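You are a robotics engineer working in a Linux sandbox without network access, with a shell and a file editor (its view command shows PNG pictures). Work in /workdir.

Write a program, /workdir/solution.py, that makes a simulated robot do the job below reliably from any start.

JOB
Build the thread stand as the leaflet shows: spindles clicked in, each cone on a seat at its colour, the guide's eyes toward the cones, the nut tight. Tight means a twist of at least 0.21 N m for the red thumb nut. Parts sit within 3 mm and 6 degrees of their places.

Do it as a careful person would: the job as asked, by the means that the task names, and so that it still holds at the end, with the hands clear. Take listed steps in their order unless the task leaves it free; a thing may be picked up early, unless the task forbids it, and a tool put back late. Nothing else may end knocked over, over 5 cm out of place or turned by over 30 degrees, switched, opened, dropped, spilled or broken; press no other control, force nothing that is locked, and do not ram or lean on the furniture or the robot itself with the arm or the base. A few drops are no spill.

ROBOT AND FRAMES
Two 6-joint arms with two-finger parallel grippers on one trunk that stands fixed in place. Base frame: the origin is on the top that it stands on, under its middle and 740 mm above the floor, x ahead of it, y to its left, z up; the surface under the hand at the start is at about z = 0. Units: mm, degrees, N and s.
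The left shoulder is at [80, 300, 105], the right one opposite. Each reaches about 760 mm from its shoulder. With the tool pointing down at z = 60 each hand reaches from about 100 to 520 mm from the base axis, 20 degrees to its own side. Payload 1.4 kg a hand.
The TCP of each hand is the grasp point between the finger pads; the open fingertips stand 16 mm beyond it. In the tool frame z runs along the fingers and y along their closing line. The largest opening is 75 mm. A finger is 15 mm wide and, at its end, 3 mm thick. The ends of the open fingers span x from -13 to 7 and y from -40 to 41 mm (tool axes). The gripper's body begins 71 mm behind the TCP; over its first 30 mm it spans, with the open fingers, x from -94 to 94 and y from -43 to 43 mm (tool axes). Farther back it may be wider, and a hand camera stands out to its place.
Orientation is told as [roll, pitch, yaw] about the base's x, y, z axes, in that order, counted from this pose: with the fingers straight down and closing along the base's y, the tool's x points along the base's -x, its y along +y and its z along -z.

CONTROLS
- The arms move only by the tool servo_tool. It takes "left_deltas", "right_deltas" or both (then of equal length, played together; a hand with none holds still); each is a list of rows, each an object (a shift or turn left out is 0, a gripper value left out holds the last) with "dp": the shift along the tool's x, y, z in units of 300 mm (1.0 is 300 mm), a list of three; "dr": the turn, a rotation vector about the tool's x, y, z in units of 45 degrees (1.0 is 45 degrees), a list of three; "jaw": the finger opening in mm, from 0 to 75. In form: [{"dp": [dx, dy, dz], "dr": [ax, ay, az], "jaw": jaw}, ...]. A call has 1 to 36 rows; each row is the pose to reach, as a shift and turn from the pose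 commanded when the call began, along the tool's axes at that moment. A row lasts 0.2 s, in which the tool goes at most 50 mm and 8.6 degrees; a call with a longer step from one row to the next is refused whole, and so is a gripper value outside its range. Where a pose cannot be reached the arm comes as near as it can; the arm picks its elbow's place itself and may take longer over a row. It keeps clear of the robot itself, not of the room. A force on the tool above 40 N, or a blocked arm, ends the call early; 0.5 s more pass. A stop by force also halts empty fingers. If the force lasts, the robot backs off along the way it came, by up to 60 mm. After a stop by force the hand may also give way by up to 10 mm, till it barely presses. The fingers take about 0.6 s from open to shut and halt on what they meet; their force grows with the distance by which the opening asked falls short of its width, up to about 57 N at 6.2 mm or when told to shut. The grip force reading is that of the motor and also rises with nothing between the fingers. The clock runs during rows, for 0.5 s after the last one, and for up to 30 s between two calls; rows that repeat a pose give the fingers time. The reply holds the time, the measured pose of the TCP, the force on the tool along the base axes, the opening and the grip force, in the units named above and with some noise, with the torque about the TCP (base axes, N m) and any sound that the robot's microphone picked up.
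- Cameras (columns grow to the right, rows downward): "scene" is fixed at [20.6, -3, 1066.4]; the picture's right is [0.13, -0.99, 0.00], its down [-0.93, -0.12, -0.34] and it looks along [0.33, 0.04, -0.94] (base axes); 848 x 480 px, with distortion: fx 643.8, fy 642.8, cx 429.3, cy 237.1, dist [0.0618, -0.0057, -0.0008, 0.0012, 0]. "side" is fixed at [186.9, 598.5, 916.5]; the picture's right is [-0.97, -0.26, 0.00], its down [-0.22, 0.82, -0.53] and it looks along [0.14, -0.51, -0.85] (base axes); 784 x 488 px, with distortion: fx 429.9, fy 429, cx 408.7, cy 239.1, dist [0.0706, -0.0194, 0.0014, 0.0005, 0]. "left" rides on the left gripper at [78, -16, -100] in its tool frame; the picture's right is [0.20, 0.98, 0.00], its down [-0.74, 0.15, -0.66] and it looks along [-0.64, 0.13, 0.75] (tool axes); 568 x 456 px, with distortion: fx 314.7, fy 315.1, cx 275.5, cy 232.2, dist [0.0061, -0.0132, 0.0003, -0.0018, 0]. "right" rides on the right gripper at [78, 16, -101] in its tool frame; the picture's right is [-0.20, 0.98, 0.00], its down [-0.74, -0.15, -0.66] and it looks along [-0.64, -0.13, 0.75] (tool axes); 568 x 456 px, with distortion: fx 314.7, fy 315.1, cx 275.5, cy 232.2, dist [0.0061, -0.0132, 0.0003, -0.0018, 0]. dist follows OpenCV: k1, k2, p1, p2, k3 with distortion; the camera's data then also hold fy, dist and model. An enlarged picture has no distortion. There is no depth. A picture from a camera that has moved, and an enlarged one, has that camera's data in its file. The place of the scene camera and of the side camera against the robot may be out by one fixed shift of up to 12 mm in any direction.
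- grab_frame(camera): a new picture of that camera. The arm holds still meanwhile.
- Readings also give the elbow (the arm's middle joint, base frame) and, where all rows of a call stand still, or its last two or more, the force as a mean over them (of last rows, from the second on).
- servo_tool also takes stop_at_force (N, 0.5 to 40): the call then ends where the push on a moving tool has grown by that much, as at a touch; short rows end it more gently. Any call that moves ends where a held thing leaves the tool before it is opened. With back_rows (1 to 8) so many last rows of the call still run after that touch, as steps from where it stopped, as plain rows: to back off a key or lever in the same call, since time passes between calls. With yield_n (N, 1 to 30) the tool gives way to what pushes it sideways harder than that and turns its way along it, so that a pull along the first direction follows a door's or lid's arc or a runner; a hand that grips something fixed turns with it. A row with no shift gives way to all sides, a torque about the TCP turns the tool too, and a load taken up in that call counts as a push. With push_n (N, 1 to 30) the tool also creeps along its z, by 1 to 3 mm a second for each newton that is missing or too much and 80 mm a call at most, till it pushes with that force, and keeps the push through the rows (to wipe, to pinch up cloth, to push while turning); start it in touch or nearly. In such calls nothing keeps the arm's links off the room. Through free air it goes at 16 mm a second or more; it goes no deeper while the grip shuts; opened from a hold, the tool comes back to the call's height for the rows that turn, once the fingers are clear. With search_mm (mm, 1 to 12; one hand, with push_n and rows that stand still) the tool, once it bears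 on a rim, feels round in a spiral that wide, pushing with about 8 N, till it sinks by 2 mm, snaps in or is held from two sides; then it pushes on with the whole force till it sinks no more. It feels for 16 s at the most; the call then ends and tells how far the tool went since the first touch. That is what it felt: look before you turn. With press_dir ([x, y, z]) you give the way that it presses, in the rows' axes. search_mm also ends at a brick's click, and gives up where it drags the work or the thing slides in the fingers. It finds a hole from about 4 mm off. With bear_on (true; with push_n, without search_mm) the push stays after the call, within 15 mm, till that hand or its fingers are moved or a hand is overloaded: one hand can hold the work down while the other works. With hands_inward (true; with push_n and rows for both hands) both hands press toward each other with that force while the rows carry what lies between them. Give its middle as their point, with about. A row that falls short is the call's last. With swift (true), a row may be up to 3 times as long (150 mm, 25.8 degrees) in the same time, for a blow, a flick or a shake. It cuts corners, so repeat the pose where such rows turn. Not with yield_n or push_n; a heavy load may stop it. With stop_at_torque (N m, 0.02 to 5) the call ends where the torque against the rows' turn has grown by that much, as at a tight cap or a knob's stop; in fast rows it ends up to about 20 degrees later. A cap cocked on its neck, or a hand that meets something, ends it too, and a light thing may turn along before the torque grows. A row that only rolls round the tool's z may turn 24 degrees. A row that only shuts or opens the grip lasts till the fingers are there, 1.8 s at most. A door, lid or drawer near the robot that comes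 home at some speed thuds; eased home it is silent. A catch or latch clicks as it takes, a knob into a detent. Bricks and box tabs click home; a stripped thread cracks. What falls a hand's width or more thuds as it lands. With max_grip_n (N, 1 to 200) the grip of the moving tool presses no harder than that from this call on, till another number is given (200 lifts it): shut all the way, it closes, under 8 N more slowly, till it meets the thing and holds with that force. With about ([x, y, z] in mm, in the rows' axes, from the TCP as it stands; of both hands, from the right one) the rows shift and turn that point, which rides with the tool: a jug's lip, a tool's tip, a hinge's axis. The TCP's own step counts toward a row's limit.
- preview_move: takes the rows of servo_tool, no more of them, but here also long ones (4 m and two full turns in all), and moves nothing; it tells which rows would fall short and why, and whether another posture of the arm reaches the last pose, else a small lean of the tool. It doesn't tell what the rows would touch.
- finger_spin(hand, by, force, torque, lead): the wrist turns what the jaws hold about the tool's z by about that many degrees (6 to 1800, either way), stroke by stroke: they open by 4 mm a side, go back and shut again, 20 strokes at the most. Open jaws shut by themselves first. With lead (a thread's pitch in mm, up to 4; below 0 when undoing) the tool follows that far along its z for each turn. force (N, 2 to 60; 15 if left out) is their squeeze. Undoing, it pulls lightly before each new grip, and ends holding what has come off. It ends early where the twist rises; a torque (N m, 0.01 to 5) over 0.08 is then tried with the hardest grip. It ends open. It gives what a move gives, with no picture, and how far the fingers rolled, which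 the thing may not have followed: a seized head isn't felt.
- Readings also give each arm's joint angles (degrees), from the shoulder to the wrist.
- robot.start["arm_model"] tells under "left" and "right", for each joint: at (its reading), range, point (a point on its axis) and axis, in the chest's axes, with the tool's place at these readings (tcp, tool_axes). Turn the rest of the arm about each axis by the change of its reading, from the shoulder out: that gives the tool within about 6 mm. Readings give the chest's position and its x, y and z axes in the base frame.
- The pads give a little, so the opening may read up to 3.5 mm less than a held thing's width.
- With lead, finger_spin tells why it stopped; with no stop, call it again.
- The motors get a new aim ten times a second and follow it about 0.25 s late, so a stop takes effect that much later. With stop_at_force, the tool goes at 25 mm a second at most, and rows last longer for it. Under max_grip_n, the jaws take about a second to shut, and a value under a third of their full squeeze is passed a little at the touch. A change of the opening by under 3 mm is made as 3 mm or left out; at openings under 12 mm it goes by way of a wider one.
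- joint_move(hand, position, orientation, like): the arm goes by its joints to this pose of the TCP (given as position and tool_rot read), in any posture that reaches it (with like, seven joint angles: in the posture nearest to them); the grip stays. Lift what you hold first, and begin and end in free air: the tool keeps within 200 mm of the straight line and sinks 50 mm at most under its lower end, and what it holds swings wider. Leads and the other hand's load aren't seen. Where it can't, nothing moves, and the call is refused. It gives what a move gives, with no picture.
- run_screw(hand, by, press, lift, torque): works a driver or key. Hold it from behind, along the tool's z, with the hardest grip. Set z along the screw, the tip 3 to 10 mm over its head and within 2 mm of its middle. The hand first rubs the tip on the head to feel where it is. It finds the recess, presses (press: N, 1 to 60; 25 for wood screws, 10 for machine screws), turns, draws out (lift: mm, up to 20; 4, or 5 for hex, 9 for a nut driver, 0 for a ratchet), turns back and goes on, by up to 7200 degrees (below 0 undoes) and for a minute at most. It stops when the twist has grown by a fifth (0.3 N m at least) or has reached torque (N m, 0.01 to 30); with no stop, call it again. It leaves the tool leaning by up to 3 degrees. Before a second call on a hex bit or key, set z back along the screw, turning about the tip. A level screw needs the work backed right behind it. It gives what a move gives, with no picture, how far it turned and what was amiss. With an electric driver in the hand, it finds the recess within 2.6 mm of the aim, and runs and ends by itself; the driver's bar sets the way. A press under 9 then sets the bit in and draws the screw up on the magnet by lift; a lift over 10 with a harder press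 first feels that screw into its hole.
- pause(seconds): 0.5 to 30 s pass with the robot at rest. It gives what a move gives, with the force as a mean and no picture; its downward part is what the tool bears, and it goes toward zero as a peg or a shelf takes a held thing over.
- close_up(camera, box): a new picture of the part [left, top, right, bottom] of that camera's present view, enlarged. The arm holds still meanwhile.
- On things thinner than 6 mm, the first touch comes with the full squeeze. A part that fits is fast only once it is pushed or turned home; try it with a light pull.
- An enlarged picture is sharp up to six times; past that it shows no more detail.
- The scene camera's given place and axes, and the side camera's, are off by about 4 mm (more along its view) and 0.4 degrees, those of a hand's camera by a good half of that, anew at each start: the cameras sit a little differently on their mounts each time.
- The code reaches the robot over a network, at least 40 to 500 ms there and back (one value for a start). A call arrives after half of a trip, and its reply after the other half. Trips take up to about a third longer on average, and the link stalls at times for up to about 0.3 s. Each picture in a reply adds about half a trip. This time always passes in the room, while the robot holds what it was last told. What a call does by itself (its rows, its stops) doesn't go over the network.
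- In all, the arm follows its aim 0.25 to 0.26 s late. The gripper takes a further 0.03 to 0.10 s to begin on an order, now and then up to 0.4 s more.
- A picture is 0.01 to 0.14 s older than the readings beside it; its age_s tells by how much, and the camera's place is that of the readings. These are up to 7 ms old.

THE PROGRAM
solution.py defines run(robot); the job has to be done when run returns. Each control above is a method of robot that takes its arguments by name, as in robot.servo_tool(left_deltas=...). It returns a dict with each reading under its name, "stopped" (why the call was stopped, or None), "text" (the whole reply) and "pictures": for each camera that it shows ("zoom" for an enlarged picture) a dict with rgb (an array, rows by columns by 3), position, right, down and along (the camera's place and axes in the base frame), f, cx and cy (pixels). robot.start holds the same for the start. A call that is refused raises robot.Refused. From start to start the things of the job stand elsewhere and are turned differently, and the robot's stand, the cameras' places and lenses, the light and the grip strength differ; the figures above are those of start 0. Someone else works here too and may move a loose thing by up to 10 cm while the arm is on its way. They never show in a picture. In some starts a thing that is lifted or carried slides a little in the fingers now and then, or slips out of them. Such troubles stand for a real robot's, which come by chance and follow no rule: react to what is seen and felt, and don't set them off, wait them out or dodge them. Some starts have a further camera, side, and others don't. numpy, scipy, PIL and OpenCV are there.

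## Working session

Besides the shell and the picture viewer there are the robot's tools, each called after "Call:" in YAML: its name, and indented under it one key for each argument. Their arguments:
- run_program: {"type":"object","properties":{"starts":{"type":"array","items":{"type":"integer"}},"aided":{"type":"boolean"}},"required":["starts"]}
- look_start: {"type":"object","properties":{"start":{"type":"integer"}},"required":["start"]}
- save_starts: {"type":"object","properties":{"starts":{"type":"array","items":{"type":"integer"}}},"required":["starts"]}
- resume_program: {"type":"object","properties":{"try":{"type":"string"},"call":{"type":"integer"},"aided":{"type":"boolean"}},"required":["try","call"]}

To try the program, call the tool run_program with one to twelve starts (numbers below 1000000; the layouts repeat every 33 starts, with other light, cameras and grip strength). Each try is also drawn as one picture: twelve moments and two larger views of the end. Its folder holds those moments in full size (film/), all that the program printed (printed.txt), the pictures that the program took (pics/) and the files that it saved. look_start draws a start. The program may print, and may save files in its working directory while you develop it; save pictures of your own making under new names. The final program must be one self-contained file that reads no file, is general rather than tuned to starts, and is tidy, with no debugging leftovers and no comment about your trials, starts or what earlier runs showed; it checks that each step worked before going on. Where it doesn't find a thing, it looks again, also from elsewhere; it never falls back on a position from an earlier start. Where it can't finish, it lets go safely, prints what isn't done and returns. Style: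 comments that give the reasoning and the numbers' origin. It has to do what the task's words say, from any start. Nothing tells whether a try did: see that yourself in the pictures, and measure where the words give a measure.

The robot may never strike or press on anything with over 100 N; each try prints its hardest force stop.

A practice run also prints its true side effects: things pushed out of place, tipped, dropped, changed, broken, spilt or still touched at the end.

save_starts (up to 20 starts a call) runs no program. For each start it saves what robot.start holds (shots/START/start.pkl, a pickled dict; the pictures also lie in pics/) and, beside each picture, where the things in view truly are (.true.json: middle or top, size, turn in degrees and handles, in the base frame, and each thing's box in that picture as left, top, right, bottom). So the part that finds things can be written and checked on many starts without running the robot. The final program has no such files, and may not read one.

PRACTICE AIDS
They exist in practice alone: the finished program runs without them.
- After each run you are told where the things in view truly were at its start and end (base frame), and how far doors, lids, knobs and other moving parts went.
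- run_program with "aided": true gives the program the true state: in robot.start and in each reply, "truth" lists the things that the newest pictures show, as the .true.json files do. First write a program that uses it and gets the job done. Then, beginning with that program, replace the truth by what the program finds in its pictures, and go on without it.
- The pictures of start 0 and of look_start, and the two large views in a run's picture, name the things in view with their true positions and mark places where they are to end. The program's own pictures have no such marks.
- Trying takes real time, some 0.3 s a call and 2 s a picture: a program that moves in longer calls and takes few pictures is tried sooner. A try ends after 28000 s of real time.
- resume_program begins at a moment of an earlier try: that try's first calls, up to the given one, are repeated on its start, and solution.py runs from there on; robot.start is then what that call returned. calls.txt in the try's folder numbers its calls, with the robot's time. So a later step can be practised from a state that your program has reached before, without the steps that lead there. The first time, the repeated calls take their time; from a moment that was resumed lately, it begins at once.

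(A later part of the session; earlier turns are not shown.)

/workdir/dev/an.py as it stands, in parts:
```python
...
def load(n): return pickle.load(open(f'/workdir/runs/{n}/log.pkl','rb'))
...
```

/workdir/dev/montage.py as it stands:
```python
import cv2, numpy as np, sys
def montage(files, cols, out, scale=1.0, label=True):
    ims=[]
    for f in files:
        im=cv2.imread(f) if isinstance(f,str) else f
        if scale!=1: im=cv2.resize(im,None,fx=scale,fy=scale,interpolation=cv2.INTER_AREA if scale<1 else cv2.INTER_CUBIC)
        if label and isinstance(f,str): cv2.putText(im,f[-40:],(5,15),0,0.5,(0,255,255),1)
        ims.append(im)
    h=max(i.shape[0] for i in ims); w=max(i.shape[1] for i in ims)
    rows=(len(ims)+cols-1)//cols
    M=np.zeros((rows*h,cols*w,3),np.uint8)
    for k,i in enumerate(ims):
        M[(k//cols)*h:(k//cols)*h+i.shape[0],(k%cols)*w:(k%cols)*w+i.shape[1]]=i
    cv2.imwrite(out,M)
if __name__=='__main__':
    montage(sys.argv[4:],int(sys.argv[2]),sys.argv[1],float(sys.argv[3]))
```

```bash
cd /workdir; cat src/10_geometry.py src/20_shapes.py
```

```text
import itertools

import cv2
import numpy as np
from scipy.optimize import least_squares
from scipy.spatial import ConvexHull
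from scipy.spatial.transform import Rotation

# ----------------------------------------------------------------------------------------------
# Geometry. Poses are 4 x 4 matrices, lengths are mm, and angles are radians unless told.
# ----------------------------------------------------------------------------------------------
DEG = np.pi / 180
UP = np.array([0.0, 0.0, 1.0])


class Trouble(Exception):
    """A step did not work; the caller may look again and retry."""


def unit(v):
    v = np.asarray(v, float)
    return v / np.maximum(np.linalg.norm(v, axis=-1, keepdims=True), 1e-12)


def shift(x, y=None, z=None):
    T = np.eye(4)
    T[:3, 3] = x if y is None else (x, y, z)
    return T


def turn(axis, angle):
    """Turn about axis 0, 1 or 2; an array of angles gives an array of poses."""
    angle = np.asarray(angle, float)
    T = np.zeros(angle.shape + (4, 4))
    i, j = (axis + 1) % 3, (axis + 2) % 3
    T[..., axis, axis] = T[..., 3, 3] = 1
    T[..., i, i] = T[..., j, j] = np.cos(angle)
    T[..., j, i] = np.sin(angle)
    T[..., i, j] = -np.sin(angle)
    return T


def pose(rotvec, place=(0, 0, 0)):
    T = shift(place)
    T[:3, :3] = Rotation.from_rotvec(rotvec).as_matrix()
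    return T


def level(x, y, z=0.0, yaw=0.0):
    return shift(x, y, z) @ turn(2, yaw)


def inv(T):
    return np.linalg.inv(T)


def apply(T, points):
    return np.asarray(points, float) @ T[:3, :3].T + T[:3, 3]


def nudged(T, twist):
    """T turned about its own origin by twist[:3] and shifted by twist[3:], in world axes."""
    return pose(twist[:3], T[:3, 3] + twist[3:]) @ shift(-T[:3, 3]) @ T


def twist_between(A, B):
    """The twist for which nudged(A, twist) is B."""
    R = B[..., :3, :3] @ np.swapaxes(A[..., :3, :3], -1, -2)
    return np.concatenate([Rotation.from_matrix(R).as_rotvec(), B[..., :3, 3] - A[..., :3, 3]], -1)


def yaw_of(T):
    return np.arctan2(T[1, 0], T[0, 0])


def lean_of(T):
    return np.arccos(np.clip(T[2, 2], -1, 1))


def wrap(angle):
    return (angle + np.pi) % (2 * np.pi) - np.pi


def swing(a, b):
    """The least turn, as a rotation vector, that brings direction a onto direction b."""
    axis = np.cross(unit(a), unit(b))
    return unit(axis) * np.arctan2(np.linalg.norm(axis), unit(a) @ unit(b))


def spread(T, turns, shifts):
    """Covariance of a pose, from its deviations about (degrees) and along (mm) the axes of T."""
    R = np.kron(np.eye(2), T[:3, :3])
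    return R @ np.diag(np.r_[np.multiply(turns, DEG), shifts] ** 2) @ R.T


class Solid:
    """A convex solid: it hides edges from a camera and keeps the hands away."""

    def __init__(self, corners):
        hull = ConvexHull(corners)
        self.corners = hull.points[hull.vertices]
        self.facets = hull.points[hull.simplices]
        self.planes = np.unique(hull.equations.round(4), axis=0)
        self.middle = (self.corners.min(0) + self.corners.max(0)) / 2
        self.radius = np.linalg.norm(self.corners - self.middle, axis=1).max()

    def gap(self, points):
        return (points @ self.planes[:, :3].T + self.planes[:, 3]).max(-1)

    def hides(self, points, eye, grow):
        """Which points have the solid, grown by some mm, between them and the eye."""
        start = points @ self.planes[:, :3].T + self.planes[:, 3] - grow
        rate = (eye - points) @ self.planes[:, :3].T
        cross = -start / np.where(np.abs(rate) < 1e-9, 1e-9, rate)
        enter = np.where(rate < -1e-9, cross, 0).max(1)
        leave = np.where(rate >= -1e-9, cross, 1).min(1)
        return np.maximum(enter, 0) < np.minimum(leave, 1)

    def skin(self, step):
        """Points all over the surface, about one step apart."""
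        points = [self.corners]
        for facet in self.facets:
            n = int(2 * np.linalg.norm(facet - np.roll(facet, 1, 0), axis=1).max() / step) + 1
            shares = [(i, j, n - i - j) for i in range(n + 1) for j in range(n + 1 - i)]
            points.append(np.array(shares) / n @ facet)
        points = np.vstack(points)
        return points[np.unique(np.round(points / step), axis=0, return_index=True)[1]]


def box(xs, ys, zs):
    return Solid(list(itertools.product(xs, ys, zs)))


def drum(*rings):
    """A convex solid round the z axis, from (radius, z) rings."""
    angles = np.arange(20) * np.pi / 10
    return Solid([(r * np.cos(a), r * np.sin(a), z) for r, z in rings for a in angles])


# ----------------------------------------------------------------------------------------------
# Shapes. An edge sample is a row of 12: point, tangent, outward direction, and the colour that
# the inner side has more of (zero where that depends on the background).
# ----------------------------------------------------------------------------------------------
ANY = (0, 0, 0)
BRIGHT = (1 / 3, 1 / 3, 1 / 3)
DARK = (-1 / 3, -1 / 3, -1 / 3)
RED = (0.6, -0.6, 0)


def line(a, b, outward, colour=ANY, step=3.0):
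    a, b = np.array(a, float), np.array(b, float)
    n = max(3, int(np.linalg.norm(b - a) / step))
    points = a + (b - a) * ((np.arange(n) + 1) / (n + 1))[:, None]
    return np.hstack([points, np.tile(np.r_[unit(b - a), outward, colour], (n, 1))])


def ring(radius, z, colour=ANY, middle=(0, 0)):
    n = int(16 + 1.5 * radius)
    a = (np.arange(n) + 0.5) * 2 * np.pi / n
    out = np.c_[np.cos(a), np.sin(a), np.zeros(n)]
    return np.c_[out * radius + (*middle, z), np.cross(UP, out), out, np.tile(colour, (n, 1))]


def rectangle(hx, hy, z, colour=ANY, middle=(0, 0), step=3.0):
    corners = np.array([(-hx, -hy, 0), (hx, -hy, 0), (hx, hy, 0), (-hx, hy, 0)]) + (*middle, z)
    sides = [(0, -1, 0), (1, 0, 0), (0, 1, 0), (-1, 0, 0)]
    return np.vstack([line(corners[i], corners[(i + 1) % 4], sides[i], colour, step)
                      for i in range(4)])


def uprights(hx, hy, z0, z1, middle=(0, 0), step=3.0):
    return np.vstack([line((middle[0] + i * hx, middle[1] + j * hy, z0),
                           (middle[0] + i * hx, middle[1] + j * hy, z1), (i, j, 0), ANY, step)
                      for i in (-1, 1) for j in (-1, 1)])


class Shape:
    """Solids, creases, and flanks: cones round z, whose outline depends on where the eye is."""

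    def __init__(self, solids, creases=(), flanks=()):
        self.solids = solids
        self.creases = np.vstack([np.zeros((0, 12)), *creases])
        self.flanks = flanks
        self.corners = np.vstack([solid.corners for solid in solids])

    def edges(self, eye):
        rows = [self.creases]
        for r0, z0, r1, z1, colour in self.flanks:
            grazing = (r0 + (r1 - r0) * (eye[2] - z0) / (z1 - z0)) / max(np.hypot(*eye[:2]), 1e-6)
            if abs(grazing) < 0.9:
                for side in (-1, 1):
                    a = np.arctan2(eye[1], eye[0]) + side * np.arccos(grazing)
                    out = np.array([np.cos(a), np.sin(a), 0])
                    rows.append(line(out * r0 + UP * z0, out * r1 + UP * z1, out, colour,
                                     min(3.0, abs(z1 - z0) / 8)))
        rows = np.vstack(rows)
        return rows[~self.hides(rows[:, :3], eye, -0.15)]

    def hides(self, points, eye, grow):
        hidden = np.zeros(len(points), bool)
        for solid in self.solids:
            hidden |= solid.hides(points, eye, grow)
        return hidden


class Thing:
    """A shape at a pose. With a covariance, a fit may move it."""

    def __init__(self, name, shape, T, cov=None):
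        self.name, self.shape, self.T, self.cov = name, shape, T, cov

    def at(self, T, cov=None):
        return Thing(self.name, self.shape, T, cov)


# The parts' sizes were measured in enlarged pictures. Each frame has its origin in the middle of
# the part's underside and z up as the part stands in the finished stand.
PLATE_TOP = 18.0
HOLES = [(72.0 * k, -22.0) for k in range(-2, 3)]
SOCKET, SOCKET_TOP = (0.0, 40.0), 40.0


def base_shape():
    z = PLATE_TOP
    creases = [line((-182, 60, z), (182, 60, z), (0, 1, 0), BRIGHT, 6),
               line((-182, -60, z), (-182, 60, z), (-1, 0, 0), BRIGHT, 6),
               line((182, -60, z), (182, 60, z), (1, 0, 0), BRIGHT, 6),
               rectangle(7.5, 7.5, SOCKET_TOP, DARK, SOCKET),
               rectangle(16, 16, SOCKET_TOP, ANY, SOCKET, 5)]
    for x, y in HOLES:
        creases += [ring(5.2, z, DARK, (x, y)),
                    line((x - 16, -52, z), (x + 16, -52, z), (0, 1, 0), DARK, 4),
                    line((x - 16, -59, z), (x - 16, -52, z), (-1, 0, 0), DARK),
                    line((x + 16, -59, z), (x + 16, -52, z), (1, 0, 0), DARK)]
    creases += [line((x - 20, -60, z), (x + 20, -60, z), (0, -1, 0), BRIGHT, 6)
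                for x in (-108, -36, 36, 108)]
    return Shape([box((-182, 182), (-60, 60), (0, z)), box((-16, 16), (24, 56), (z, SOCKET_TOP))],
                 creases)


BASE = base_shape()
```

```bash
cd /workdir; cat src/30_vision.py src/40_arm.py
```

```text
# ----------------------------------------------------------------------------------------------
# Vision: shapes are laid over the pictures and moved till their edges meet the pictures' edges.
# ----------------------------------------------------------------------------------------------
def camera_pose(picture):
    axes = np.stack([picture["right"], picture["down"], picture["along"]], 1)
    return pose(Rotation.from_matrix(axes).as_rotvec(), picture["position"])


class Lens:
    def __init__(self, picture):
        self.focal = np.array([picture["f"], picture.get("fy", picture["f"])])
        # cx and cy count from the picture's corner, array indices from the first pixel's middle.
        self.centre = np.array([picture["cx"], picture["cy"]]) - 0.5
        self.dist = picture.get("dist", np.zeros(5))
        self.size = np.array(picture["rgb"].shape[1::-1])

    def project(self, local):
        depth = np.maximum(local[..., 2], 1e-3)
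        x, y = np.clip(local[..., 0] / depth, -3, 3), np.clip(local[..., 1] / depth, -3, 3)
        k1, k2, p1, p2 = self.dist[:4]
        r2 = np.minimum(x * x + y * y, 2.5)
        gain = 1 + k1 * r2 + k2 * r2 * r2
        return np.stack([x * gain + 2 * p1 * x * y + p2 * (r2 + 2 * x * x),
                         y * gain + p1 * (r2 + 2 * y * y) + 2 * p2 * x * y], -1) * self.focal + self.centre

    def holds(self, pixels, border=3):
        return ((pixels > border) & (pixels < self.size - 1 - border)).all(-1)


class View:
    """A picture, its camera (a Thing without shape), and the things that may block the sight."""

    def __init__(self, picture, camera, blockers=()):
        self.lens, self.camera, self.blockers = Lens(picture), camera, list(blockers)
        self.image = cv2.GaussianBlur(picture["rgb"].astype(np.float32), (0, 0), 0.7)
        self.maps = {}

    def project(self, points):
        T = self.camera.T
        return self.lens.project((points - T[:3, 3]) @ T[:3, :3])

    def scale(self, point):
        """Pixels to the mm at this point."""
        T = self.camera.T
        return self.lens.focal[0] / max((point - T[:3, 3]) @ T[:3, 2], 30)

    def sample(self, pixels, image=None):
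        pixels = pixels.astype(np.float32)
        return cv2.remap(self.image if image is None else image, pixels[..., 0], pixels[..., 1],
                         cv2.INTER_LINEAR, borderMode=cv2.BORDER_REPLICATE)

    def sees(self, points, others=()):
        return self.lens.holds(self.project(points)) & ~hidden(
            points, self.camera.T[:3, 3], [*self.blockers, *others])

    def outline(self, thing, others=(), whole=False):
        """The thing's visible edge samples: points, pixels, outward normals and inner colours."""
        rows = thing.shape.edges(apply(inv(thing.T), self.camera.T[:3, 3]))
        if not whole:
            rows = rows[self.sees(apply(thing.T, rows[:, :3]), [o for o in others if o is not thing])]
        points = apply(thing.T, rows[:, :3])
        pixels = self.project(points)
        along, outward = (self.project(apply(thing.T, rows[:, :3] + 0.2 * rows[:, k:k + 3])) - pixels
                          for k in (3, 6))
        normals = unit(along)[:, ::-1] * (-1, 1)
        normals *= np.where((normals * outward).sum(1) < 0, -1, 1)[:, None]
        return points, pixels, normals, rows[:, 9:]

    def find_edges(self, pixels, normals, colours, reach):
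        """For each sample, how many pixels outward its edge lies; NaN where there is none."""
        steps = np.arange(-reach - 1, reach + 1.01, 0.5)
        rays = pixels[:, None] + normals[:, None] * steps[:, None]
        sideways = (normals[:, ::-1] * (-1, 1))[:, None]
        profile = sum(self.sample(rays + sideways * k) for k in (-1.5, 0, 1.5)) / 3
        fall = profile[:, :-2] - profile[:, 2:]
        strength = np.where(colours.any(1)[:, None], np.einsum("nsc,nc->ns", fall, colours),
                            np.linalg.norm(fall, axis=2) / 3 ** 0.5)
        before, here, after = strength[:, :-2], strength[:, 1:-1], strength[:, 2:]
        steps = steps[2:-2]
        # 2.5 grey levels to the pixel stand clear of the cameras' grain.
        merit = ((here >= after) & (here > before) & (here > 2.5)) * np.sqrt(np.abs(here))
        merit = merit * np.exp(-(steps / reach) ** 2)
        pick = np.arange(len(pixels)), merit.argmax(1)
        bend = np.minimum(before[pick] - 2 * here[pick] + after[pick], -1e-6)
        offset = steps[pick[1]] + 0.25 * (before[pick] - after[pick]) / bend
        return np.where(merit[pick] > 0, offset, np.nan)

    def edge_maps(self, slack):
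        """For eight directions: is there such an edge within slack pixels (0 to 1)?"""
        if slack not in self.maps:
            smooth = cv2.GaussianBlur(self.image, (0, 0), 1.0)
            gx, gy = (cv2.Sobel(smooth, cv2.CV_32F, i, 1 - i) / 8 for i in (1, 0))
            total = np.sqrt((gx * gx + gy * gy).mean(2)) + 1e-6
            disc = cv2.getStructuringElement(cv2.MORPH_ELLIPSE, (2 * slack + 1,) * 2)
            maps = []
            for a in np.arange(8) * np.pi / 8:
                across = np.sqrt(((gx * float(np.cos(a)) + gy * float(np.sin(a))) ** 2).mean(2))
                found = (across / total) ** 8 * across ** 2 / (across ** 2 + 2.5 ** 2)
                maps.append(cv2.GaussianBlur(cv2.dilate(found, disc), (0, 0), 0.5 + slack / 2))
            self.maps[slack] = np.array(maps)
        return self.maps[slack]


def hidden(points, eye, things):
    """Which points lie behind one of the things, with 1.5 mm to spare round their outlines."""
    result = np.zeros(len(points), bool)
    # The rays start a little off the points, so that a thing does not hide what stands on it.
    points = points + unit(eye - points) * 6
    for thing in things:
        back = inv(thing.T)
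        result |= thing.shape.hides(apply(back, points), apply(back, eye), 1.5)
    return result


def sweep(views, thing, turns, reach, step, others=(), axes=np.eye(3)[:2]):
    """Moves a thing to the best of many poses: each of the turns (poses in the thing's frame),
    shifted by up to reach along the axes. Returns the share of its outline that found edges."""
    ticks = np.arange(-(reach // step), reach // step + 1) * step
    shifts = np.array(list(itertools.product(ticks, repeat=len(axes)))) @ np.asarray(axes)
    best = (-1.0, thing.T)
    for T in [thing.T @ change for change in turns]:
        total, count = np.zeros(len(shifts)), 0
        for view in views:
            points, _, normals, _ = view.outline(thing.at(T), [o for o in others if o is not thing])
            keep = slice(None, None, len(points) // 120 + 1)
            points, normals = points[keep], normals[keep]
            if len(points) < 10:
                continue
            maps = view.edge_maps(int(np.ceil(0.5 * step * view.scale(points.mean(0)))))
            bins = np.round(np.arctan2(normals[:, 1], normals[:, 0]) / np.pi * 8).astype(int) % 8
            pixels = view.project(points + shifts[:, None])
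            u, v = np.moveaxis(np.clip(pixels + 0.5, 0, view.lens.size - 1).astype(int), -1, 0)
            total += np.where(view.lens.holds(pixels), maps[bins, v, u], 0.25).sum(1)
            count += len(points)
        if count and total.max() / count > best[0]:
            best = (total.max() / count, shift(shifts[total.argmax()]) @ T)
    thing.T = best[1]
    return best[0]


def fit(views, things, reach=2.5, others=(), priors=None):
    """Moves the things and cameras that have a covariance till the edges agree.

    reach is how far off (mm) they may be at first. priors gives the poses that the covariances
    refer to, where these differ from the present ones. Each thing gets its support (the share of
    its visible samples that lie on an edge) and seen (their number); all get a posterior."""
    free = [t for t in dict.fromkeys([*things, *(v.camera for v in views)]) if t.cov is not None]
    slot = {t: slice(6 * i, 6 * i + 6) for i, t in enumerate(free)}
    prior = {t: (priors or {}).get(t, t.T) for t in free}
    size = 6 * len(free) + len(views)
    bloom = np.zeros(len(views))  # a camera's blur widens bright things by a part of a pixel
    for share in (1, 0.7, 0.45, 0.3, 0.15, 0):
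        matches = []
        for k, view in enumerate(views):
            for thing in things:
                points, pixels, normals, colours = view.outline(thing, [*things, *others])
                if len(points):
                    scale = view.scale(points.mean(0))
                    span = max(share * reach * scale, 1.5 + 0.15 * scale)
                    offsets = view.find_edges(pixels, normals, colours, span)
                    matches.append((k, thing, apply(inv(thing.T), points), normals,
                                    (pixels * normals).sum(1) + offsets, colours.sum(1), span, scale))
        for _ in range(3):
            H, g = np.zeros((size, size)), np.zeros(size)
            H[6 * len(free):, 6 * len(free):] = np.eye(len(views)) / 0.3 ** 2
            g[6 * len(free):] = bloom / 0.3 ** 2
            for t in free:
                H[slot[t], slot[t]] = inv(t.cov)
                g[slot[t]] = inv(t.cov) @ twist_between(prior[t], t.T)
            tally = {thing: np.zeros(2) for thing in things}
            for k, thing, local, normals, goal, polarity, span, scale in matches:
                view, points = views[k], apply(thing.T, local)
                miss = (view.project(points) * normals).sum(1) + bloom[k] * polarity - goal
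                miss, found = np.nan_to_num(miss), np.isfinite(miss)
                tally[thing] += (found & (np.abs(miss) < 0.8 + 0.15 * scale)).sum(), len(miss)
                eye, axes = view.camera.T[:3, 3], view.camera.T[:3, :3]
                seen = (points - eye) @ axes
                pull = np.c_[normals, -(normals * seen[:, :2]).sum(1) / seen[:, 2]] @ axes.T
                pull *= view.lens.focal[0] / seen[:, 2:]
                J = np.zeros((len(points), size))
                J[:, 6 * len(free) + k] = polarity
                for t, sign in ((thing, 1), (view.camera, -1)):
                    if t in slot:
                        J[:, slot[t]] = sign * np.c_[np.cross(points - t.T[:3, 3], pull), pull]
                # Neighbouring samples err alike, so each counts for less than its 0.2 px scatter.
                weight = found / (1 + (miss / (0.3 * span)) ** 2) ** 2 / (0.6 + 0.15 * scale) ** 2
                H += J.T @ (J * weight[:, None])
                g += J.T @ (miss * weight)
            step = -np.linalg.solve(H, g)
            for t in free:
                t.T = nudged(t.T, step[slot[t]])
            bloom += step[6 * len(free):]
    for thing in things:
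        thing.seen = int(tally[thing][0])
        thing.support = tally[thing][0] / max(tally[thing][1], 1)
    for t in free:
        t.posterior = inv(H)[slot[t], slot[t]]


# ----------------------------------------------------------------------------------------------
# The arms. Joint angles are kept as six radians, signed alike for both arms. The link lengths
# and joint ranges are those of robot.start["arm_model"], turned back to the zero pose.
# ----------------------------------------------------------------------------------------------
TOOL_DOWN = np.diag([-1.0, 1.0, -1.0, 1.0])
LOW = np.array([-148, -88, 2, -88, -88, -118]) * DEG
HIGH = np.array([148, 118, 175, 88, 88, 118]) * DEG
UPPER_ARM, FOREARM, WRIST, REACH = 264.0, (245.0, 0.0, 60.0), 74.0, (44.0, 0.0, 166.3)
LINK_MASS = (1.5, 1.0, 0.5, 1.1)  # kg, rough: they only scale the sag that is calibrated

# What may differ from the readings, as (usual value, deviation), in mm and degrees: joint zeros,
# the foot's place and tilt, the camera's mount, sag per N m of gravity, and play in the joints.
ERRORS = np.array([(0, 1.5)] * 6 + [(0, 6)] * 3 + [(0, 0.8)] * 2 + [(0, 2.5)] * 3 + [(0, 0.3)] * 3
                  + [(0, 1e-3), (0.06, 0.05), (0.14, 0.07), (0.14, 0.1), (0.27, 0.1), (0, 1e-3)]
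                  + [(-0.15, 0.03), (-0.02, 0.02), (0, 0.02), (-0.02, 0.02), (-0.06, 0.03), (-0.02, 0.02)])


def links(foot, q):
    """Frames of the six joints and of the TCP; q may hold many postures."""
    q = np.moveaxis(np.asarray(q), -1, 0)
    frames = [foot @ turn(2, q[0])]
    for offset, axis, angle in (((20, 0, 105), 1, q[1]), ((0, 0, UPPER_ARM), 1, q[2] - np.pi / 2),
                                (FOREARM, 1, q[3] - np.pi / 2), ((0, 0, -WRIST), 0, -q[4]),
                                ((0, 0, 0), 2, -q[5])):
        frames.append(frames[-1] @ shift(offset) @ turn(axis, angle))
    return frames + [frames[-1] @ TOOL_DOWN @ shift(REACH)]


def jacobian(frames, point):
    """Rows: turn and shift (mm) of a point on the hand for one radian of each joint."""
    axes = np.stack([frames[j][..., :3, k] * sign for j, (k, sign) in
                     enumerate(((2, 1), (1, 1), (1, 1), (1, 1), (0, -1), (2, -1)))], -2)
    levers = np.stack([point - frame[..., :3, 3] for frame in frames[:6]], -2)
    return np.swapaxes(np.concatenate([axes, np.cross(axes, levers)], -1), -1, -2)


def gravity(frames):
    """The joints' torque (N m) from the arm's weight."""
    places = [frame[..., :3, 3] for frame in frames]
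    centres = [(places[j] + places[j + 1]) / 2 for j in (1, 2, 3)] + [0.7 * places[5] + 0.3 * places[6]]
    return sum(-9.81e-3 * mass * jacobian(frames, centre)[..., 5, :] * (np.arange(6) <= last)
               for mass, centre, last in zip(LINK_MASS, centres, (1, 2, 3, 5)))


def solve_joints(foot, T):
    """Joint angles for TCP poses, NaN where the arm is too short. The last two axes meet in the
    plane of the first four links, so the solution is closed."""
    W = inv(foot) @ T @ shift(np.negative(REACH)) @ TOOL_DOWN
    heading = np.arctan2(W[..., 1, 3], W[..., 0, 3])
    W = turn(2, -heading) @ W
    pitch = np.arctan2(W[..., 0, 2], W[..., 2, 2])
    out = W[..., 0, 3] - 20 + WRIST * np.sin(pitch)
    up = W[..., 2, 3] - 105 + WRIST * np.cos(pitch)
    forearm = np.linalg.norm(FOREARM)
    cosine = (out ** 2 + up ** 2 - UPPER_ARM ** 2 - forearm ** 2) / (2 * UPPER_ARM * forearm)
    bend = np.arccos(np.where(np.abs(cosine) <= 1, cosine, np.nan))
    shoulder = np.arctan2(out, up) - np.arctan2(forearm * np.sin(bend), UPPER_ARM + forearm * np.cos(bend))
    elbow = bend + np.arctan2(FOREARM[2], FOREARM[0])
    return np.stack([heading, shoulder, elbow, pitch + np.pi - shoulder - elbow,
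                     np.arcsin(np.clip(W[..., 1, 2], -1, 1)), -np.arctan2(W[..., 1, 0], W[..., 1, 1])], -1)


def joint_room(q):
    """Degrees to the nearest joint limit; negative where there is no such posture."""
    return np.nan_to_num(np.minimum(q - LOW, HIGH - q).min(-1) / DEG, nan=-99)


def tool_turn(heading, tilt):
    """The tool pointing down, tipped by tilt toward a heading, with its closing line level."""
    return turn(2, heading) @ turn(1, np.negative(tilt)) @ TOOL_DOWN
```

```bash
cd /workdir; cat dev/lib0.py dev/e2lib.py dev/e2.py dev/an.py
```

```text
import numpy as np, pickle, time
from scipy.spatial.transform import Rotation as Ro
D=np.radians
def Rx(a): c,s=np.cos(a),np.sin(a); return np.array([[1,0,0],[0,c,-s],[0,s,c]])
def Ry(a): c,s=np.cos(a),np.sin(a); return np.array([[c,0,s],[0,1,0],[-s,0,c]])
def Rz(a): c,s=np.cos(a),np.sin(a); return np.array([[c,-s,0],[s,c,0],[0,0,1]])
R0=np.diag([-1.,1,-1])
SIDE={'left':-1,'right':1}
LO=D([-148,-88,2,-88,-88,-118]); HI=D([148,118,175,88,88,118])
def canon(h,j):
    s=SIDE[h]; return D([s*j[0],j[1],j[3],j[4],s*(j[5]-90),s*j[6]])
def fk(h,q):
    A=Rz(q[0]); p=q[1]+q[2]+q[3]-np.pi
    W=np.array([60,-300.*SIDE[h],105])+A@(np.array([20.,0,0])+Ry(q[1])@[0,0,264]+Ry(q[1]+q[2]-np.pi/2)@[245,0,60]+Ry(p)@[0,0,-74])
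    R=A@Ry(p)@Rx(-q[4])@Rz(-q[5])@R0
    return W+R@[44,0,166.3],R
def ik(h,P,R):
    W=P-R@[44,0,166.3]-[60,-300.*SIDE[h],105]
    a=np.arctan2(W[1],W[0]); M=Rz(-a)@R@R0
    p=np.arctan2(M[0,2],M[2,2]); a6=np.arcsin(np.clip(M[1,2],-1,1)); a7=-np.arctan2(M[1,0],M[1,1])
    r=np.hypot(W[0],W[1])-20+74*np.sin(p); z=W[2]+74*np.cos(p)
    L=np.hypot(245,60); c=(r*r+z*z-264**2-L*L)/(2*264*L)
    if abs(c)>1: return None
    e=np.arccos(c); q2=np.arctan2(r,z)-np.arctan2(L*np.sin(e),264+L*c); q4=e+np.arctan2(60,245)
    return np.array([a,q2,q4,p+np.pi-q2-q4,a6,a7])
def feasible(h,P,R,m=D(4)):
    q=ik(h,P,R); return q is not None and (q>LO+m).all() and (q<HI-m).all()
def rot_of(rpy): return Ro.from_euler('xyz',rpy,degrees=True).as_matrix()@R0
def rpy_of(R): return Ro.from_matrix(R@R0).as_euler('xyz',degrees=True)
def tool(az,tilt,roll=0): return Rz(D(az))@Ry(-D(tilt))@R0@Rz(D(roll))
class Rob:
    def __init__(s,robot):
        s.r=robot; s.log=[]; s.last=robot.start; s.cmd={}; s.npic=0
        for h in SIDE: s.cmd[h]=s.meas(h)
    def meas(s,h): return np.array(s.last[h+'_position']),rot_of(s.last[h+'_tool_rot'])
    def q(s,h): return canon(h,s.last[h+'_joint angles'])
    def call(s,name,tag=None,**k):
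        t=time.time(); r=getattr(s.r,name)(**k)
        if 'left_position' in r: s.last=r
        s.log.append(dict(name=name,args=k,tag=tag,reply=r,cmd=dict(s.cmd),last={a:b for a,b in s.last.items() if a!='pictures'},dt=time.time()-t))
        return r
    def save(s): pickle.dump(s.log,open('log.pkl','wb'))
    def jm(s,h,P,R):
        s.cmd[h]=(np.array(P,float),R)
        return s.call('joint_move',hand=h,position=[float(v) for v in P],orientation=[float(v) for v in rpy_of(R)])
    def path(s,h,poses,jaw=None,tag=None,**k):
        for i in range(0,len(poses),36):
            P0,R0_=s.cmd[h]; rows=[]
            for P,R in poses[i:i+36]:
                row={'dp':(R0_.T@(P-P0)/300).tolist(),'dr':(Ro.from_matrix(R0_.T@R).as_rotvec()/D(45)).tolist()}
                if jaw is not None: row['jaw']=jaw
                rows.append(row)
            s.cmd[h]=(np.array(P,float),R)
            r=s.call('servo_tool',tag=tag,**{h+'_deltas':rows},**k)
            if r['stopped']: print('STOP',r['stopped']); break
        return r
    def line(s,h,P,R=None,step=30,hold=0,**k):
        P0,Ra=s.cmd[h]; R=Ra if R is None else R; P=np.array(P,float)
        w=Ro.from_matrix(Ra.T@R).as_rotvec(); n=int(max(1,np.ceil(np.linalg.norm(P-P0)/step),np.ceil(np.linalg.norm(w)/D(7))))
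        ps=[(P0+(P-P0)*t,Ra@Ro.from_rotvec(w*t).as_matrix()) for t in np.arange(1,n+1)/n]
        return s.path(h,ps+[ps[-1]]*hold,**k)
    def joint(s,h,P,R,hold=0,**k):
        qa=ik(h,*s.cmd[h]); qb=ik(h,np.array(P,float),R); n=1
        while True:
            ps=[fk(h,qa+(qb-qa)*t) for t in np.arange(0,n+1)/n]
            if all(np.linalg.norm(a[0]-b[0])<40 and Ro.from_matrix(a[1].T@b[1]).magnitude()<D(8) for a,b in zip(ps,ps[1:])): break
            n+=1
        return s.path(h,ps[1:]+[ps[-1]]*hold,**k)
    def grab(s,c,tag=None): return s.call('grab_frame',tag=tag,camera=c)['pictures'][c]
    def zoom(s,c,box,tag=None): return s.call('close_up',tag=tag,camera=c,box=[int(v) for v in box])['pictures']['zoom']
def project(p,P):
    d=np.asarray(P,float)-p['position']; z=d@p['along']; x=d@p['right']/z; y=d@p['down']/z
    k1,k2,p1,p2,k3=p.get('dist',[0]*5)
    r2=x*x+y*y; g=1+k1*r2+k2*r2*r2+k3*r2**3
    xd=x*g+2*p1*x*y+p2*(r2+2*x*x); yd=y*g+p1*(r2+2*y*y)+2*p2*x*y
    return np.stack([p['cx']+p['f']*xd,p['cy']+p.get('fy',p['f'])*yd],-1)
CAL0={'left':(D([-0.13,-0.5,-0.2,-0.1,-0.3,-0.5]),[0.4,-2.3,-0.3]),'right':(D([1.1,-0.6,0.6,-2.0,0.66,0.5]),[-0.8,0.8,-2.2])}
DB=D([.28,.55,.65,.5,.45,.37])
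def nominal(h,P,R): return fk(h,ik(h,np.array(P,float),R)-CAL0[h][0])
def truepose(b,h): return fk(h,b.q(h)+CAL0[h][0])
def camera(h,P,R): return P+R@[78.2,16*SIDE[h],-100.5],R@np.array([[-.203*SIDE[h],.979,0],[-.7385,-.153*SIDE[h],-.6568],[-.643,-.1333*SIDE[h],.754]]).T
def lookpose(h,T,az,tilt,dist,up=0.35,roll=0):
    R=tool(az,tilt,roll); C,Rc=camera(h,np.zeros(3),R); d=Rc@[0,-up,1]; d/=np.linalg.norm(d)
    return np.array(T)-d*dist-C,R
def zoom_at(b,h,T,mm,tag):
    C,Rc=camera(h,*truepose(b,h)); x=Rc.T@(np.array(T)-C); u=275.5+314.7*x[0]/x[2]; v=232.2+315*x[1]/x[2]; r=max(38,mm/2*315/x[2])
    return b.zoom(h,[max(0,u-r*1.25),max(0,v-r),min(568,u+r*1.25),min(456,v+r)],tag=tag)
def go(b,h,P,R,**k):
    P,R=nominal(h,P,R); assert feasible(h,P,R,D(1)),(h,P,np.degrees(ik(h,P,R)))
    r=b.joint(h,P,R,**k); note(r); return r
def note(r):
    for l in r['text'].split('\n'):
        if not l.startswith(('clock','left_','right_','chest','left joints','right joints')): print('   |',l)
def azof(h,P): return np.degrees(np.arctan2(P[1]+300*SIDE[h],P[0]-60))
def parkpose(h):
    a=-SIDE[h]*35; return (np.array([60+330*np.cos(D(a)),-300*SIDE[h]+330*np.sin(D(a)),300]),tool(a,35))
def begin(b):
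    for h in SIDE:
        P,R=b.meas(h); az=np.degrees(b.q(h)[0])
        b.jm(h,P+[0,0,8],R); b.line(h,P+[0,0,130],tool(az,30)); b.joint(h,*parkpose(h)); b.jm(h,*parkpose(h))
def fine(b,h,P,R,n=3,verbose=False):
    qd=ik(h,*nominal(h,P,R))
    for it in range(n):
        qc=ik(h,*b.cmd[h]); q=b.q(h); e=qd-q; lag=qc-q
        use=np.where(lag*e>0,np.maximum(np.abs(lag),DB*0.6),DB*0.8)
        qn=np.where(np.abs(e)>D(0.06),qd+np.sign(e)*use,qd+lag*0.5)
        b.path(h,[fk(h,qn)]*2,tag='fine')
        if verbose: print('  fine',np.degrees(e).round(2),np.degrees(lag).round(2),'->',np.degrees(qd-b.q(h)).round(2),(b.meas(h)[0]-fk(h,qd)[0]).round(1))
def dither(b,h,P,R,amps):
    qd=ik(h,*nominal(h,P,R)); b.path(h,[fk(h,qd+DB*a) for a in amps],tag='dither')
    print('  dith',np.degrees(qd-b.q(h)).round(2),(b.meas(h)[0]-fk(h,qd)[0]).round(1))
def run(robot):
    np.set_printoptions(suppress=True,linewidth=160)
    b=Rob(robot); rng=np.random.default_rng(1)
    try:
        begin(b); h='right'
        for k in range(8):
            P=np.array([rng.uniform(250,400),rng.uniform(-150,0),rng.uniform(130,170)]); R=tool(azof(h,P),25)
            go(b,h,P,R)
            if k<0: pass
            else: dither(b,h,P,R,[[(-1)**i*(2.4-0.15*i) for i in range(12)]+[0],[(-1)**i*(2.0-0.2*i) for i in range(7)]+[0]][k%2])
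        # parts
        for h,T,az,tilt,dist,zs in(('right',[485,-205,60],20,25,230,[([485,-205,60],120),([485,-205,100],40),([485,-205,28],40)]),
                                 ('right',[485,-415,185],-12,45,190,[([485,-415,190],45)]),
                                 ('right',[485,-415,185],-35,35,190,[([485,-415,190],45)]),
                                 ('right',[435,-250,20],10,25,260,[([435,-250,17],60)]),
                                 ('right',[470,-50,10],30,20,260,[([470,-50,10],90)]),
                                 ('left',[191,31,50],-60,20,200,[([191,31,50],120)]),
                                 ('left',[487,250,20],-10,15,250,[([487,250,20],60),([487,178,20],70)]),
                                 ('left',[487,250,20],-40,10,250,[([487,250,20],60)])):
            P,R=lookpose(h,T,az,tilt,dist)
            if not feasible(h,P,R,D(3)) or P[2]<110: print('skip',T,P,ik(h,P,R)); continue
            go(b,h,P+[0,0,20],tool(az,tilt+15)); go(b,h,P,R,hold=2); b.grab(h,'part')
            for T2,mm in zs: zoom_at(b,h,T2,mm,'part')
            go(b,h,P+[0,0,20],tool(az,tilt+15)); b.joint(h,*parkpose(h))
        # gripper seen by the other hand
        G=np.array([400,-60,200.])
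        go(b,'left',*lookpose('left',G+[0,0,20],-75,50,270))
        for R,jaws in((tool(15,30),(75,20)),(tool(35,40,-60),(75,20,0)),(tool(35,40,-115),(20,))):
            go(b,'right',G,R)
            for j in jaws:
                b.path('right',[b.cmd['right']]*4,jaw=j); zoom_at(b,'left',G-R[:,2]*50,230,'grip'); zoom_at(b,'left',G-R[:,2]*10,80,'grip')
        for j in (75,50,30,15,5,0):
            b.path('right',[b.cmd['right']]*4,jaw=j); b.grab('right','jaw'); b.zoom('right',[130,120,430,360],'jawz'); print(j,b.last['right_gripper_width'],b.last['right_gripper_force'])
    finally: b.save()
import sys; sys.path.insert(0,'/workdir/dev')
from lib0 import *
import cv2
from montage import montage
np.set_printoptions(precision=2,suppress=True,linewidth=170)
def load(n): return pickle.load(open(f'/workdir/runs/{n}/log.pkl','rb'))
def pic(e): return list(e['reply']['pictures'].values())[0]
def bgr(p): return np.ascontiguousarray(p['rgb'][...,::-1])
```

View /workdir/start0/pics/000_scene.png

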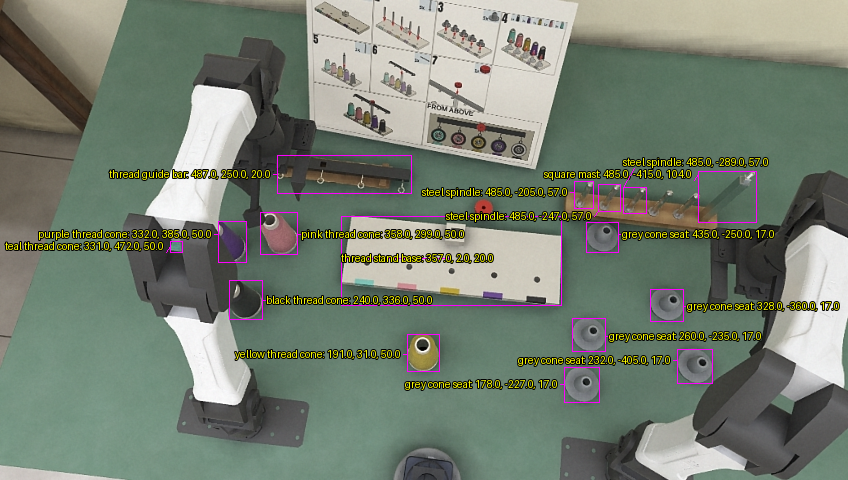

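```bash
cd /workdir; python3 - <<'E'
import json,glob
t=json.load(open(glob.glob('shots/0/pics/*scene.true.json')[0]))
print(type(t), t.keys() if isinstance(t,dict) else len(t))
th=t['things'] if isinstance(t,dict) else t
for x in th: print({k:v for k,v in x.items() if k!='box'})
E
ls shots/0 shots/0/pics; cat dev/montage.py
```

```text
<class 'dict'> dict_keys(['time_s', 'things'])
{'name': 'thread stand base', 'centre': [357.0, 2.0, 20.0], 'size': [364.0, 120.0, 40.0], 'yaw': -89.0, 'tilt': 0, 'foot_top_z': [0.0, 40.0]}
{'name': 'grey cone seat', 'centre': [178.0, -227.0, 17.0], 'size': [54.0, 51.0, 34.0], 'yaw': 94.0, 'tilt': 0, 'foot_top_z': [0.0, 34.0]}
{'name': 'teal thread cone', 'centre': [331.0, 472.0, 50.0], 'size': [51.0, 48.0, 100.0], 'yaw': -114.0, 'tilt': 0, 'foot_top_z': [0.0, 100.0]}
{'name': 'grey cone seat', 'centre': [260.0, -235.0, 17.0], 'size': [54.0, 51.0, 34.0], 'yaw': -137.0, 'tilt': 0, 'foot_top_z': [0.0, 34.0]}
{'name': 'pink thread cone', 'centre': [358.0, 299.0, 50.0], 'size': [51.0, 48.0, 100.0], 'yaw': -67.0, 'tilt': 0, 'foot_top_z': [0.0, 100.0]}
{'name': 'grey cone seat', 'centre': [232.0, -405.0, 17.0], 'size': [54.0, 51.0, 34.0], 'yaw': 169.0, 'tilt': 0, 'foot_top_z': [0.0, 34.0]}
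{'name': 'yellow thread cone', 'centre': [191.0, 31.0, 50.0], 'size': [51.0, 48.0, 100.0], 'yaw': 11.0, 'tilt': 0, 'foot_top_z': [0.0, 100.0]}
{'name': 'grey cone seat', 'centre': [435.0, -250.0, 17.0], 'size': [54.0, 51.0, 34.0], 'yaw': 90.0, 'tilt': 0, 'foot_top_z': [0.0, 34.0]}
{'name': 'purple thread cone', 'centre': [332.0, 385.0, 50.0], 'size': [51.0, 48.0, 100.0], 'yaw': 79.0, 'tilt': 0, 'foot_top_z': [0.0, 100.0]}
{'name': 'grey cone seat', 'centre': [328.0, -360.0, 17.0], 'size': [54.0, 51.0, 34.0], 'yaw': 111.0, 'tilt': 0, 'foot_top_z': [0.0, 34.0]}
{'name': 'black thread cone', 'centre': [240.0, 336.0, 50.0], 'size': [51.0, 48.0, 100.0], 'yaw': -149.0, 'tilt': 0, 'foot_top_z': [0.0, 100.0]}
{'name': 'square mast', 'centre': [485.0, -415.0, 104.0], 'size': [14.0, 14.0, 193.0], 'yaw': -90.0, 'tilt': 0, 'foot_top_z': [7.0, 200.0]}
{'name': 'thread guide bar', 'centre': [487.0, 250.0, 20.0], 'size': [310.0, 46.0, 12.0], 'yaw': -90.0, 'tilt': 0, 'foot_top_z': [14.0, 26.0]}
{'name': 'steel spindle', 'centre': [485.0, -205.0, 57.0], 'size': [18.0, 18.0, 96.0], 'yaw': 90.0, 'tilt': 0, 'foot_top_z': [9.0, 105.0]}
{'name': 'steel spindle', 'centre': [485.0, -247.0, 57.0], 'size': [18.0, 18.0, 96.0], 'yaw': 90.0, 'tilt': 0, 'foot_top_z': [9.0, 105.0]}
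{'name': 'steel spindle', 'centre': [485.0, -289.0, 57.0], 'size': [18.0, 18.0, 96.0], 'yaw': 90.0, 'tilt': 0, 'foot_top_z': [9.0, 105.0]}
shots/0:
pics
start.pkl

shots/0/pics:
000_left.json
000_left.png
000_left.true.json
000_right.json
000_right.png
000_right.true.json
000_scene.json
000_scene.png
000_scene.true.json
000_side.json
000_side.png
000_side.true.json
import cv2, numpy as np, sys
def montage(files, cols, out, scale=1.0, label=True):
    ims=[]
    for f in files:
        im=cv2.imread(f) if isinstance(f,str) else f
        if scale!=1: im=cv2.resize(im,None,fx=scale,fy=scale,interpolation=cv2.INTER_AREA if scale<1 else cv2.INTER_CUBIC)
        if label and isinstance(f,str): cv2.putText(im,f[-40:],(5,15),0,0.5,(0,255,255),1)
        ims.append(im)
    h=max(i.shape[0] for i in ims); w=max(i.shape[1] for i in ims)
    rows=(len(ims)+cols-1)//cols
    M=np.zeros((rows*h,cols*w,3),np.uint8)
    for k,i in enumerate(ims):
        M[(k//cols)*h:(k//cols)*h+i.shape[0],(k%cols)*w:(k%cols)*w+i.shape[1]]=i
    cv2.imwrite(out,M)
if __name__=='__main__':
    montage(sys.argv[4:],int(sys.argv[2]),sys.argv[1],float(sys.argv[3]))
```

View /workdir/dev/m1.png

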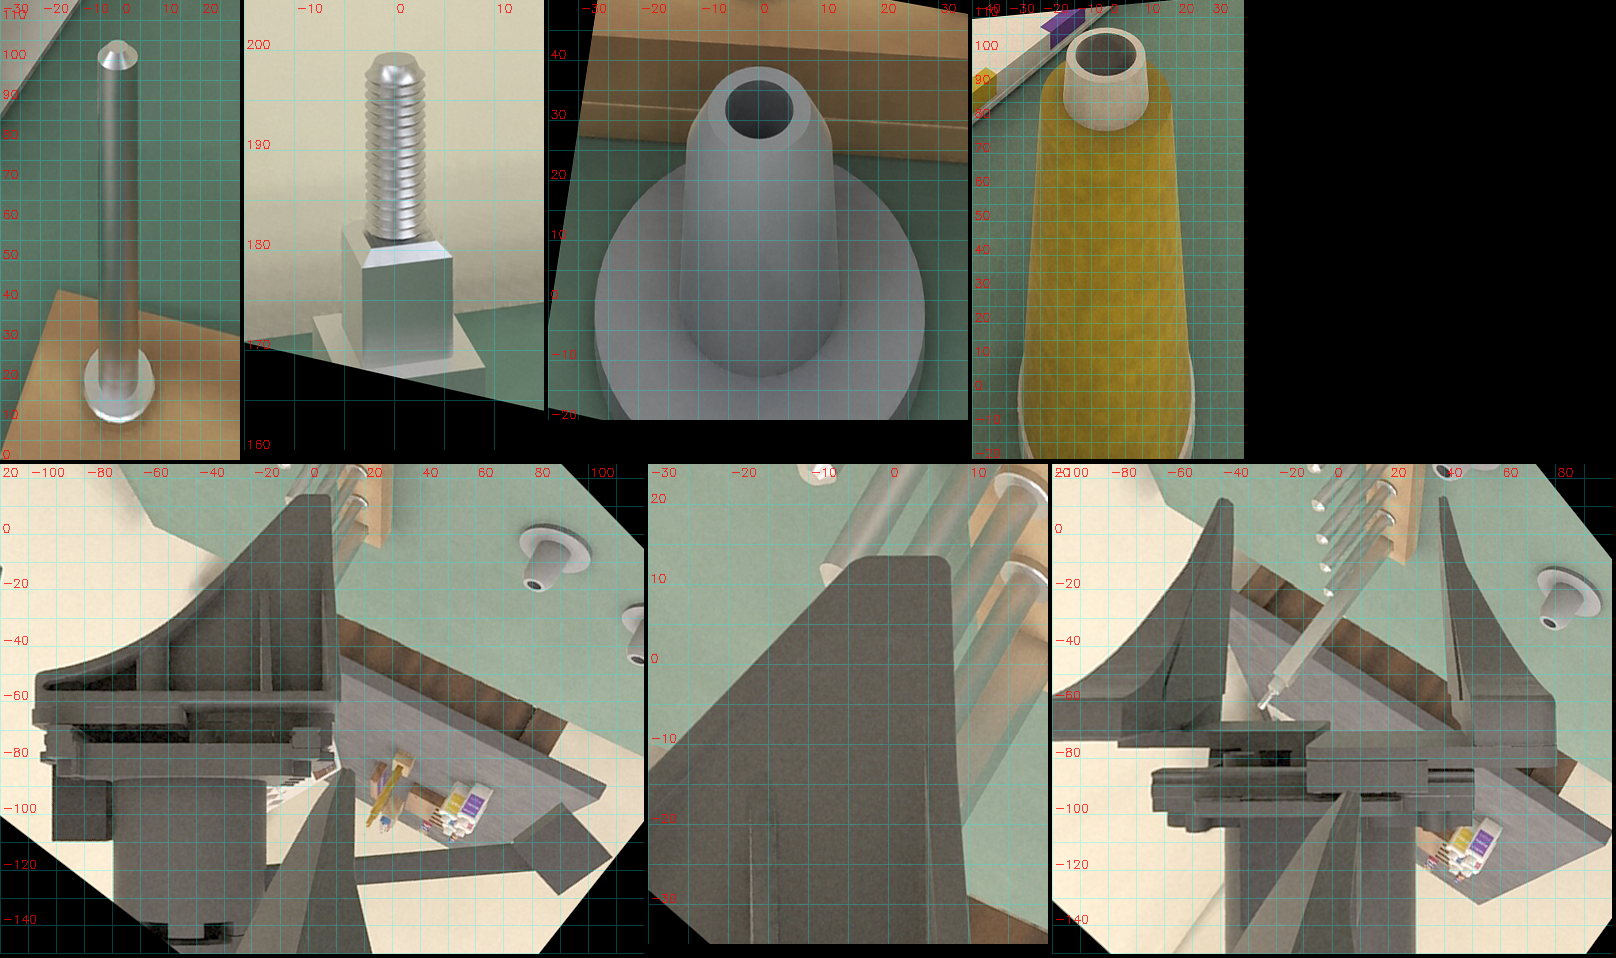

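```bash
cd /workdir; cat dev/t7.py dev/c1.py; python3 - <<'E'
import pickle
s=pickle.load(open('shots/0/start.pkl','rb'))
print(s.keys()); print({k:(v if k!='rgb' else v.shape) for k,v in s['pictures']['right'].items()})
E
```

```text
from t3 import *
def fkx(h,q,x,g,dr):
    # x: 0-5 offsets, 6-11 cam, 12-14 base shift, 15-16 base tilt, 17-21 link lengths, 22-25 axis skews, 26-31 sag, 32-37 play
    q=q+D(x[:6]+x[26:32]*g+x[32:38]*dr)
    A=expm(D([x[15],x[16],0]))@Rz(q[0]); A1=A@Rx(D(x[22]))@Ry(q[1]); A2=A1@Rz(D(x[23]))@Ry(q[2]-np.pi/2); A3=A2@Rx(D(x[24]))@Ry(q[3]-np.pi/2)
    W=np.array([60,-300.*SIDE[h],60])+x[12:15]+A@[20+x[17],x[21],45]+A1@[0,0,264+x[18]]+A2@[245+x[19],0,60]+A3@[0,0,-74+x[20]]
    R=A3@Rx(-q[4])@Ry(D(x[25]))@Rz(-q[5])@R0
    return W+R@[44,0,166.3],R
groups=dict(off=(range(6),3),cam=(range(6,9),4),camr=(range(9,12),.5),shift=(range(12,15),6),tilt=((15,16),.7),link=(range(17,22),3),skew=(range(22,26),.5),sag=((27,28,29,30),.3),play=((32,33,34,35,36,37),.2))
def fit(name,h,use):
    rs=[r for r in out[name] if r['h']==h]
    for i,r in enumerate(rs): r['g']=grav(h,r['q']); r['dir']=np.sign(r['q']-rs[i-1]['q'])*(i>0)
    cR=Ro.from_matrix([fk(h,r['q'])[1].T@r['Rn'] for r in rs]).mean().as_matrix(); cp=np.mean([fk(h,r['q'])[1].T@(r['Cn']-fk(h,r['q'])[0]) for r in rs],0)
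    idx=np.array([i for u in use for i in groups[u][0]]); sig=np.array([groups[u][1] for u in use for i in groups[u][0]])
    c0=np.array([262,-129,0] if '20' in name else [357,2,0.])
    def res(y):
        x=np.zeros(38); x[idx]=y[3:]; o=[]
        for r in rs:
            P,R=fkx(h,r['q'],x,r['g'],r['dir']); Rw=Rz(D(y[2])); C=P+R@(cp+x[6:9]); Rc=R@cR@expm(D(x[9:12]))
            C=Rw@(C-c0)+c0+[y[0],y[1],0]; Rc=Rw@Rc
            w=Ro.from_matrix(Rc@r['R'].T).as_rotvec(); look=r['R'][:,2]*280
            o.append(np.r_[C-r['C']+np.cross(w,look),np.degrees(w)*3]/0.4)
        return np.r_[np.concatenate(o),y[:3]/0.3,y[3:]/sig]
    s=least_squares(res,np.zeros(3+len(idx))); x=np.zeros(38); x[idx]=s.x[3:]; e=s.fun[:6*len(rs)].reshape(-1,6)*.4
    return s.cost*2,e,x,s.x[:3],cp,cR
if __name__=='__main__':
  b=['off','cam','camr']
  for use in (b,b+['play'],b+['play','sag'],b+['play','shift'],b+['play','tilt'],b+['play','link'],b+['play','skew'],b+['play','sag','shift'],b+['play','sag','shift','tilt'],list(groups)):
    rr=[fit(n,h,use) for n in out for h in SIDE]; print(use[3:],[int(r[0]) for r in rr])
  for r in rr: print(r[1].std(0),r[3],{k:r[2][list(v[0])].round(2).tolist() for k,v in groups.items()})
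# gripper geometry with the full calibration of start 0 (dev)
from t7 import *
import t6
from t6 import grid
fits={h:fit('005_start0',h,['off','cam','camr','play','sag','shift','tilt']) for h in SIDE}
L=t6.L
def tp(h,e):
    q=canon(h,e['last'][h+'_joint angles']); return fkx(h,q,fits[h][2],grav(h,q),np.zeros(6))
def tview(e):
    h=e['args']['camera']; v=View(pic(e)); P,R=tp(h,e); x=fits[h][2]; v.C=P+R@(fits[h][4]+x[6:9]); v.R=R@fits[h][5]@expm(D(x[9:12])); return v
t6.tview=tview
for h in SIDE: print(h,fits[h][2][:17])
if __name__=='__main__':
    side=t6.side
    ims=[side(27,(485,-205),(-30,30),(0,115),4),side(35,(485,-415),(-15,15),(160,205),10),side(47,(435,-250),(-35,35),(-20,50),6),side(59,(191,31),(-40,40),(-20,115),3.4)]
    H=max(i.shape[0] for i in ims); top=np.hstack([np.pad(i,((0,H-i.shape[0]),(0,4),(0,0))) for i in ims])
    e=L[81]; v=tview(e); P,R=tp('right',e); print('cam in tool',R.T@(v.C-P))
    g=grid(v,P+R[:,1]*10,R[:,0],R[:,2],(-110,120),(-150,25),2.8,10,.6)
    g2=grid(tview(L[82]),P+R[:,1]*12,R[:,0],R[:,2],(-30,20),(-35,25),8,5,.6)
    e=L[85]; v=tview(e); P,R=tp('right',e); print('cam in tool',R.T@(v.C-P))
    b=grid(v,P,R[:,1],R[:,2],(-100,100),(-150,25),2.8,10,.6)
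    ims=[g,g2,b]; H=max(i.shape[0] for i in ims); bot=np.hstack([np.pad(i,((0,H-i.shape[0]),(0,4),(0,0))) for i in ims])
    W=max(top.shape[1],bot.shape[1]); cv2.imwrite('m1.png',np.vstack([np.pad(i,((0,4),(0,W-i.shape[1]),(0,0))) for i in(top,bot)]))
dict_keys(['stopped', 'text', 'clock', 'left_position', 'left_tool_rot', 'left_contact_force', 'left_wrist_torque', 'left_gripper_width', 'left_gripper_force', 'left_joint angles', 'left_elbow', 'right_position', 'right_tool_rot', 'right_contact_force', 'right_wrist_torque', 'right_gripper_width', 'right_gripper_force', 'right_joint angles', 'right_elbow', 'chest position', 'chest axes', 'pictures', 'arm_model'])
{'position': array([ 225. , -404.7,  225. ]), 'right': array([ 0.2053,  0.9787, -0.0011]), 'down': array([ 0.7384, -0.1542,  0.6566]), 'along': array([ 0.6424, -0.1356, -0.7542]), 'f': 314.7, 'cx': 275.5, 'cy': 232.2, 'fy': 315.1, 'dist': array([ 0.0061, -0.0132,  0.0003, -0.0018,  0.    ]), 'model': 'radial', 'age_s': 0.038, 'rgb': (456, 568, 3)}
```

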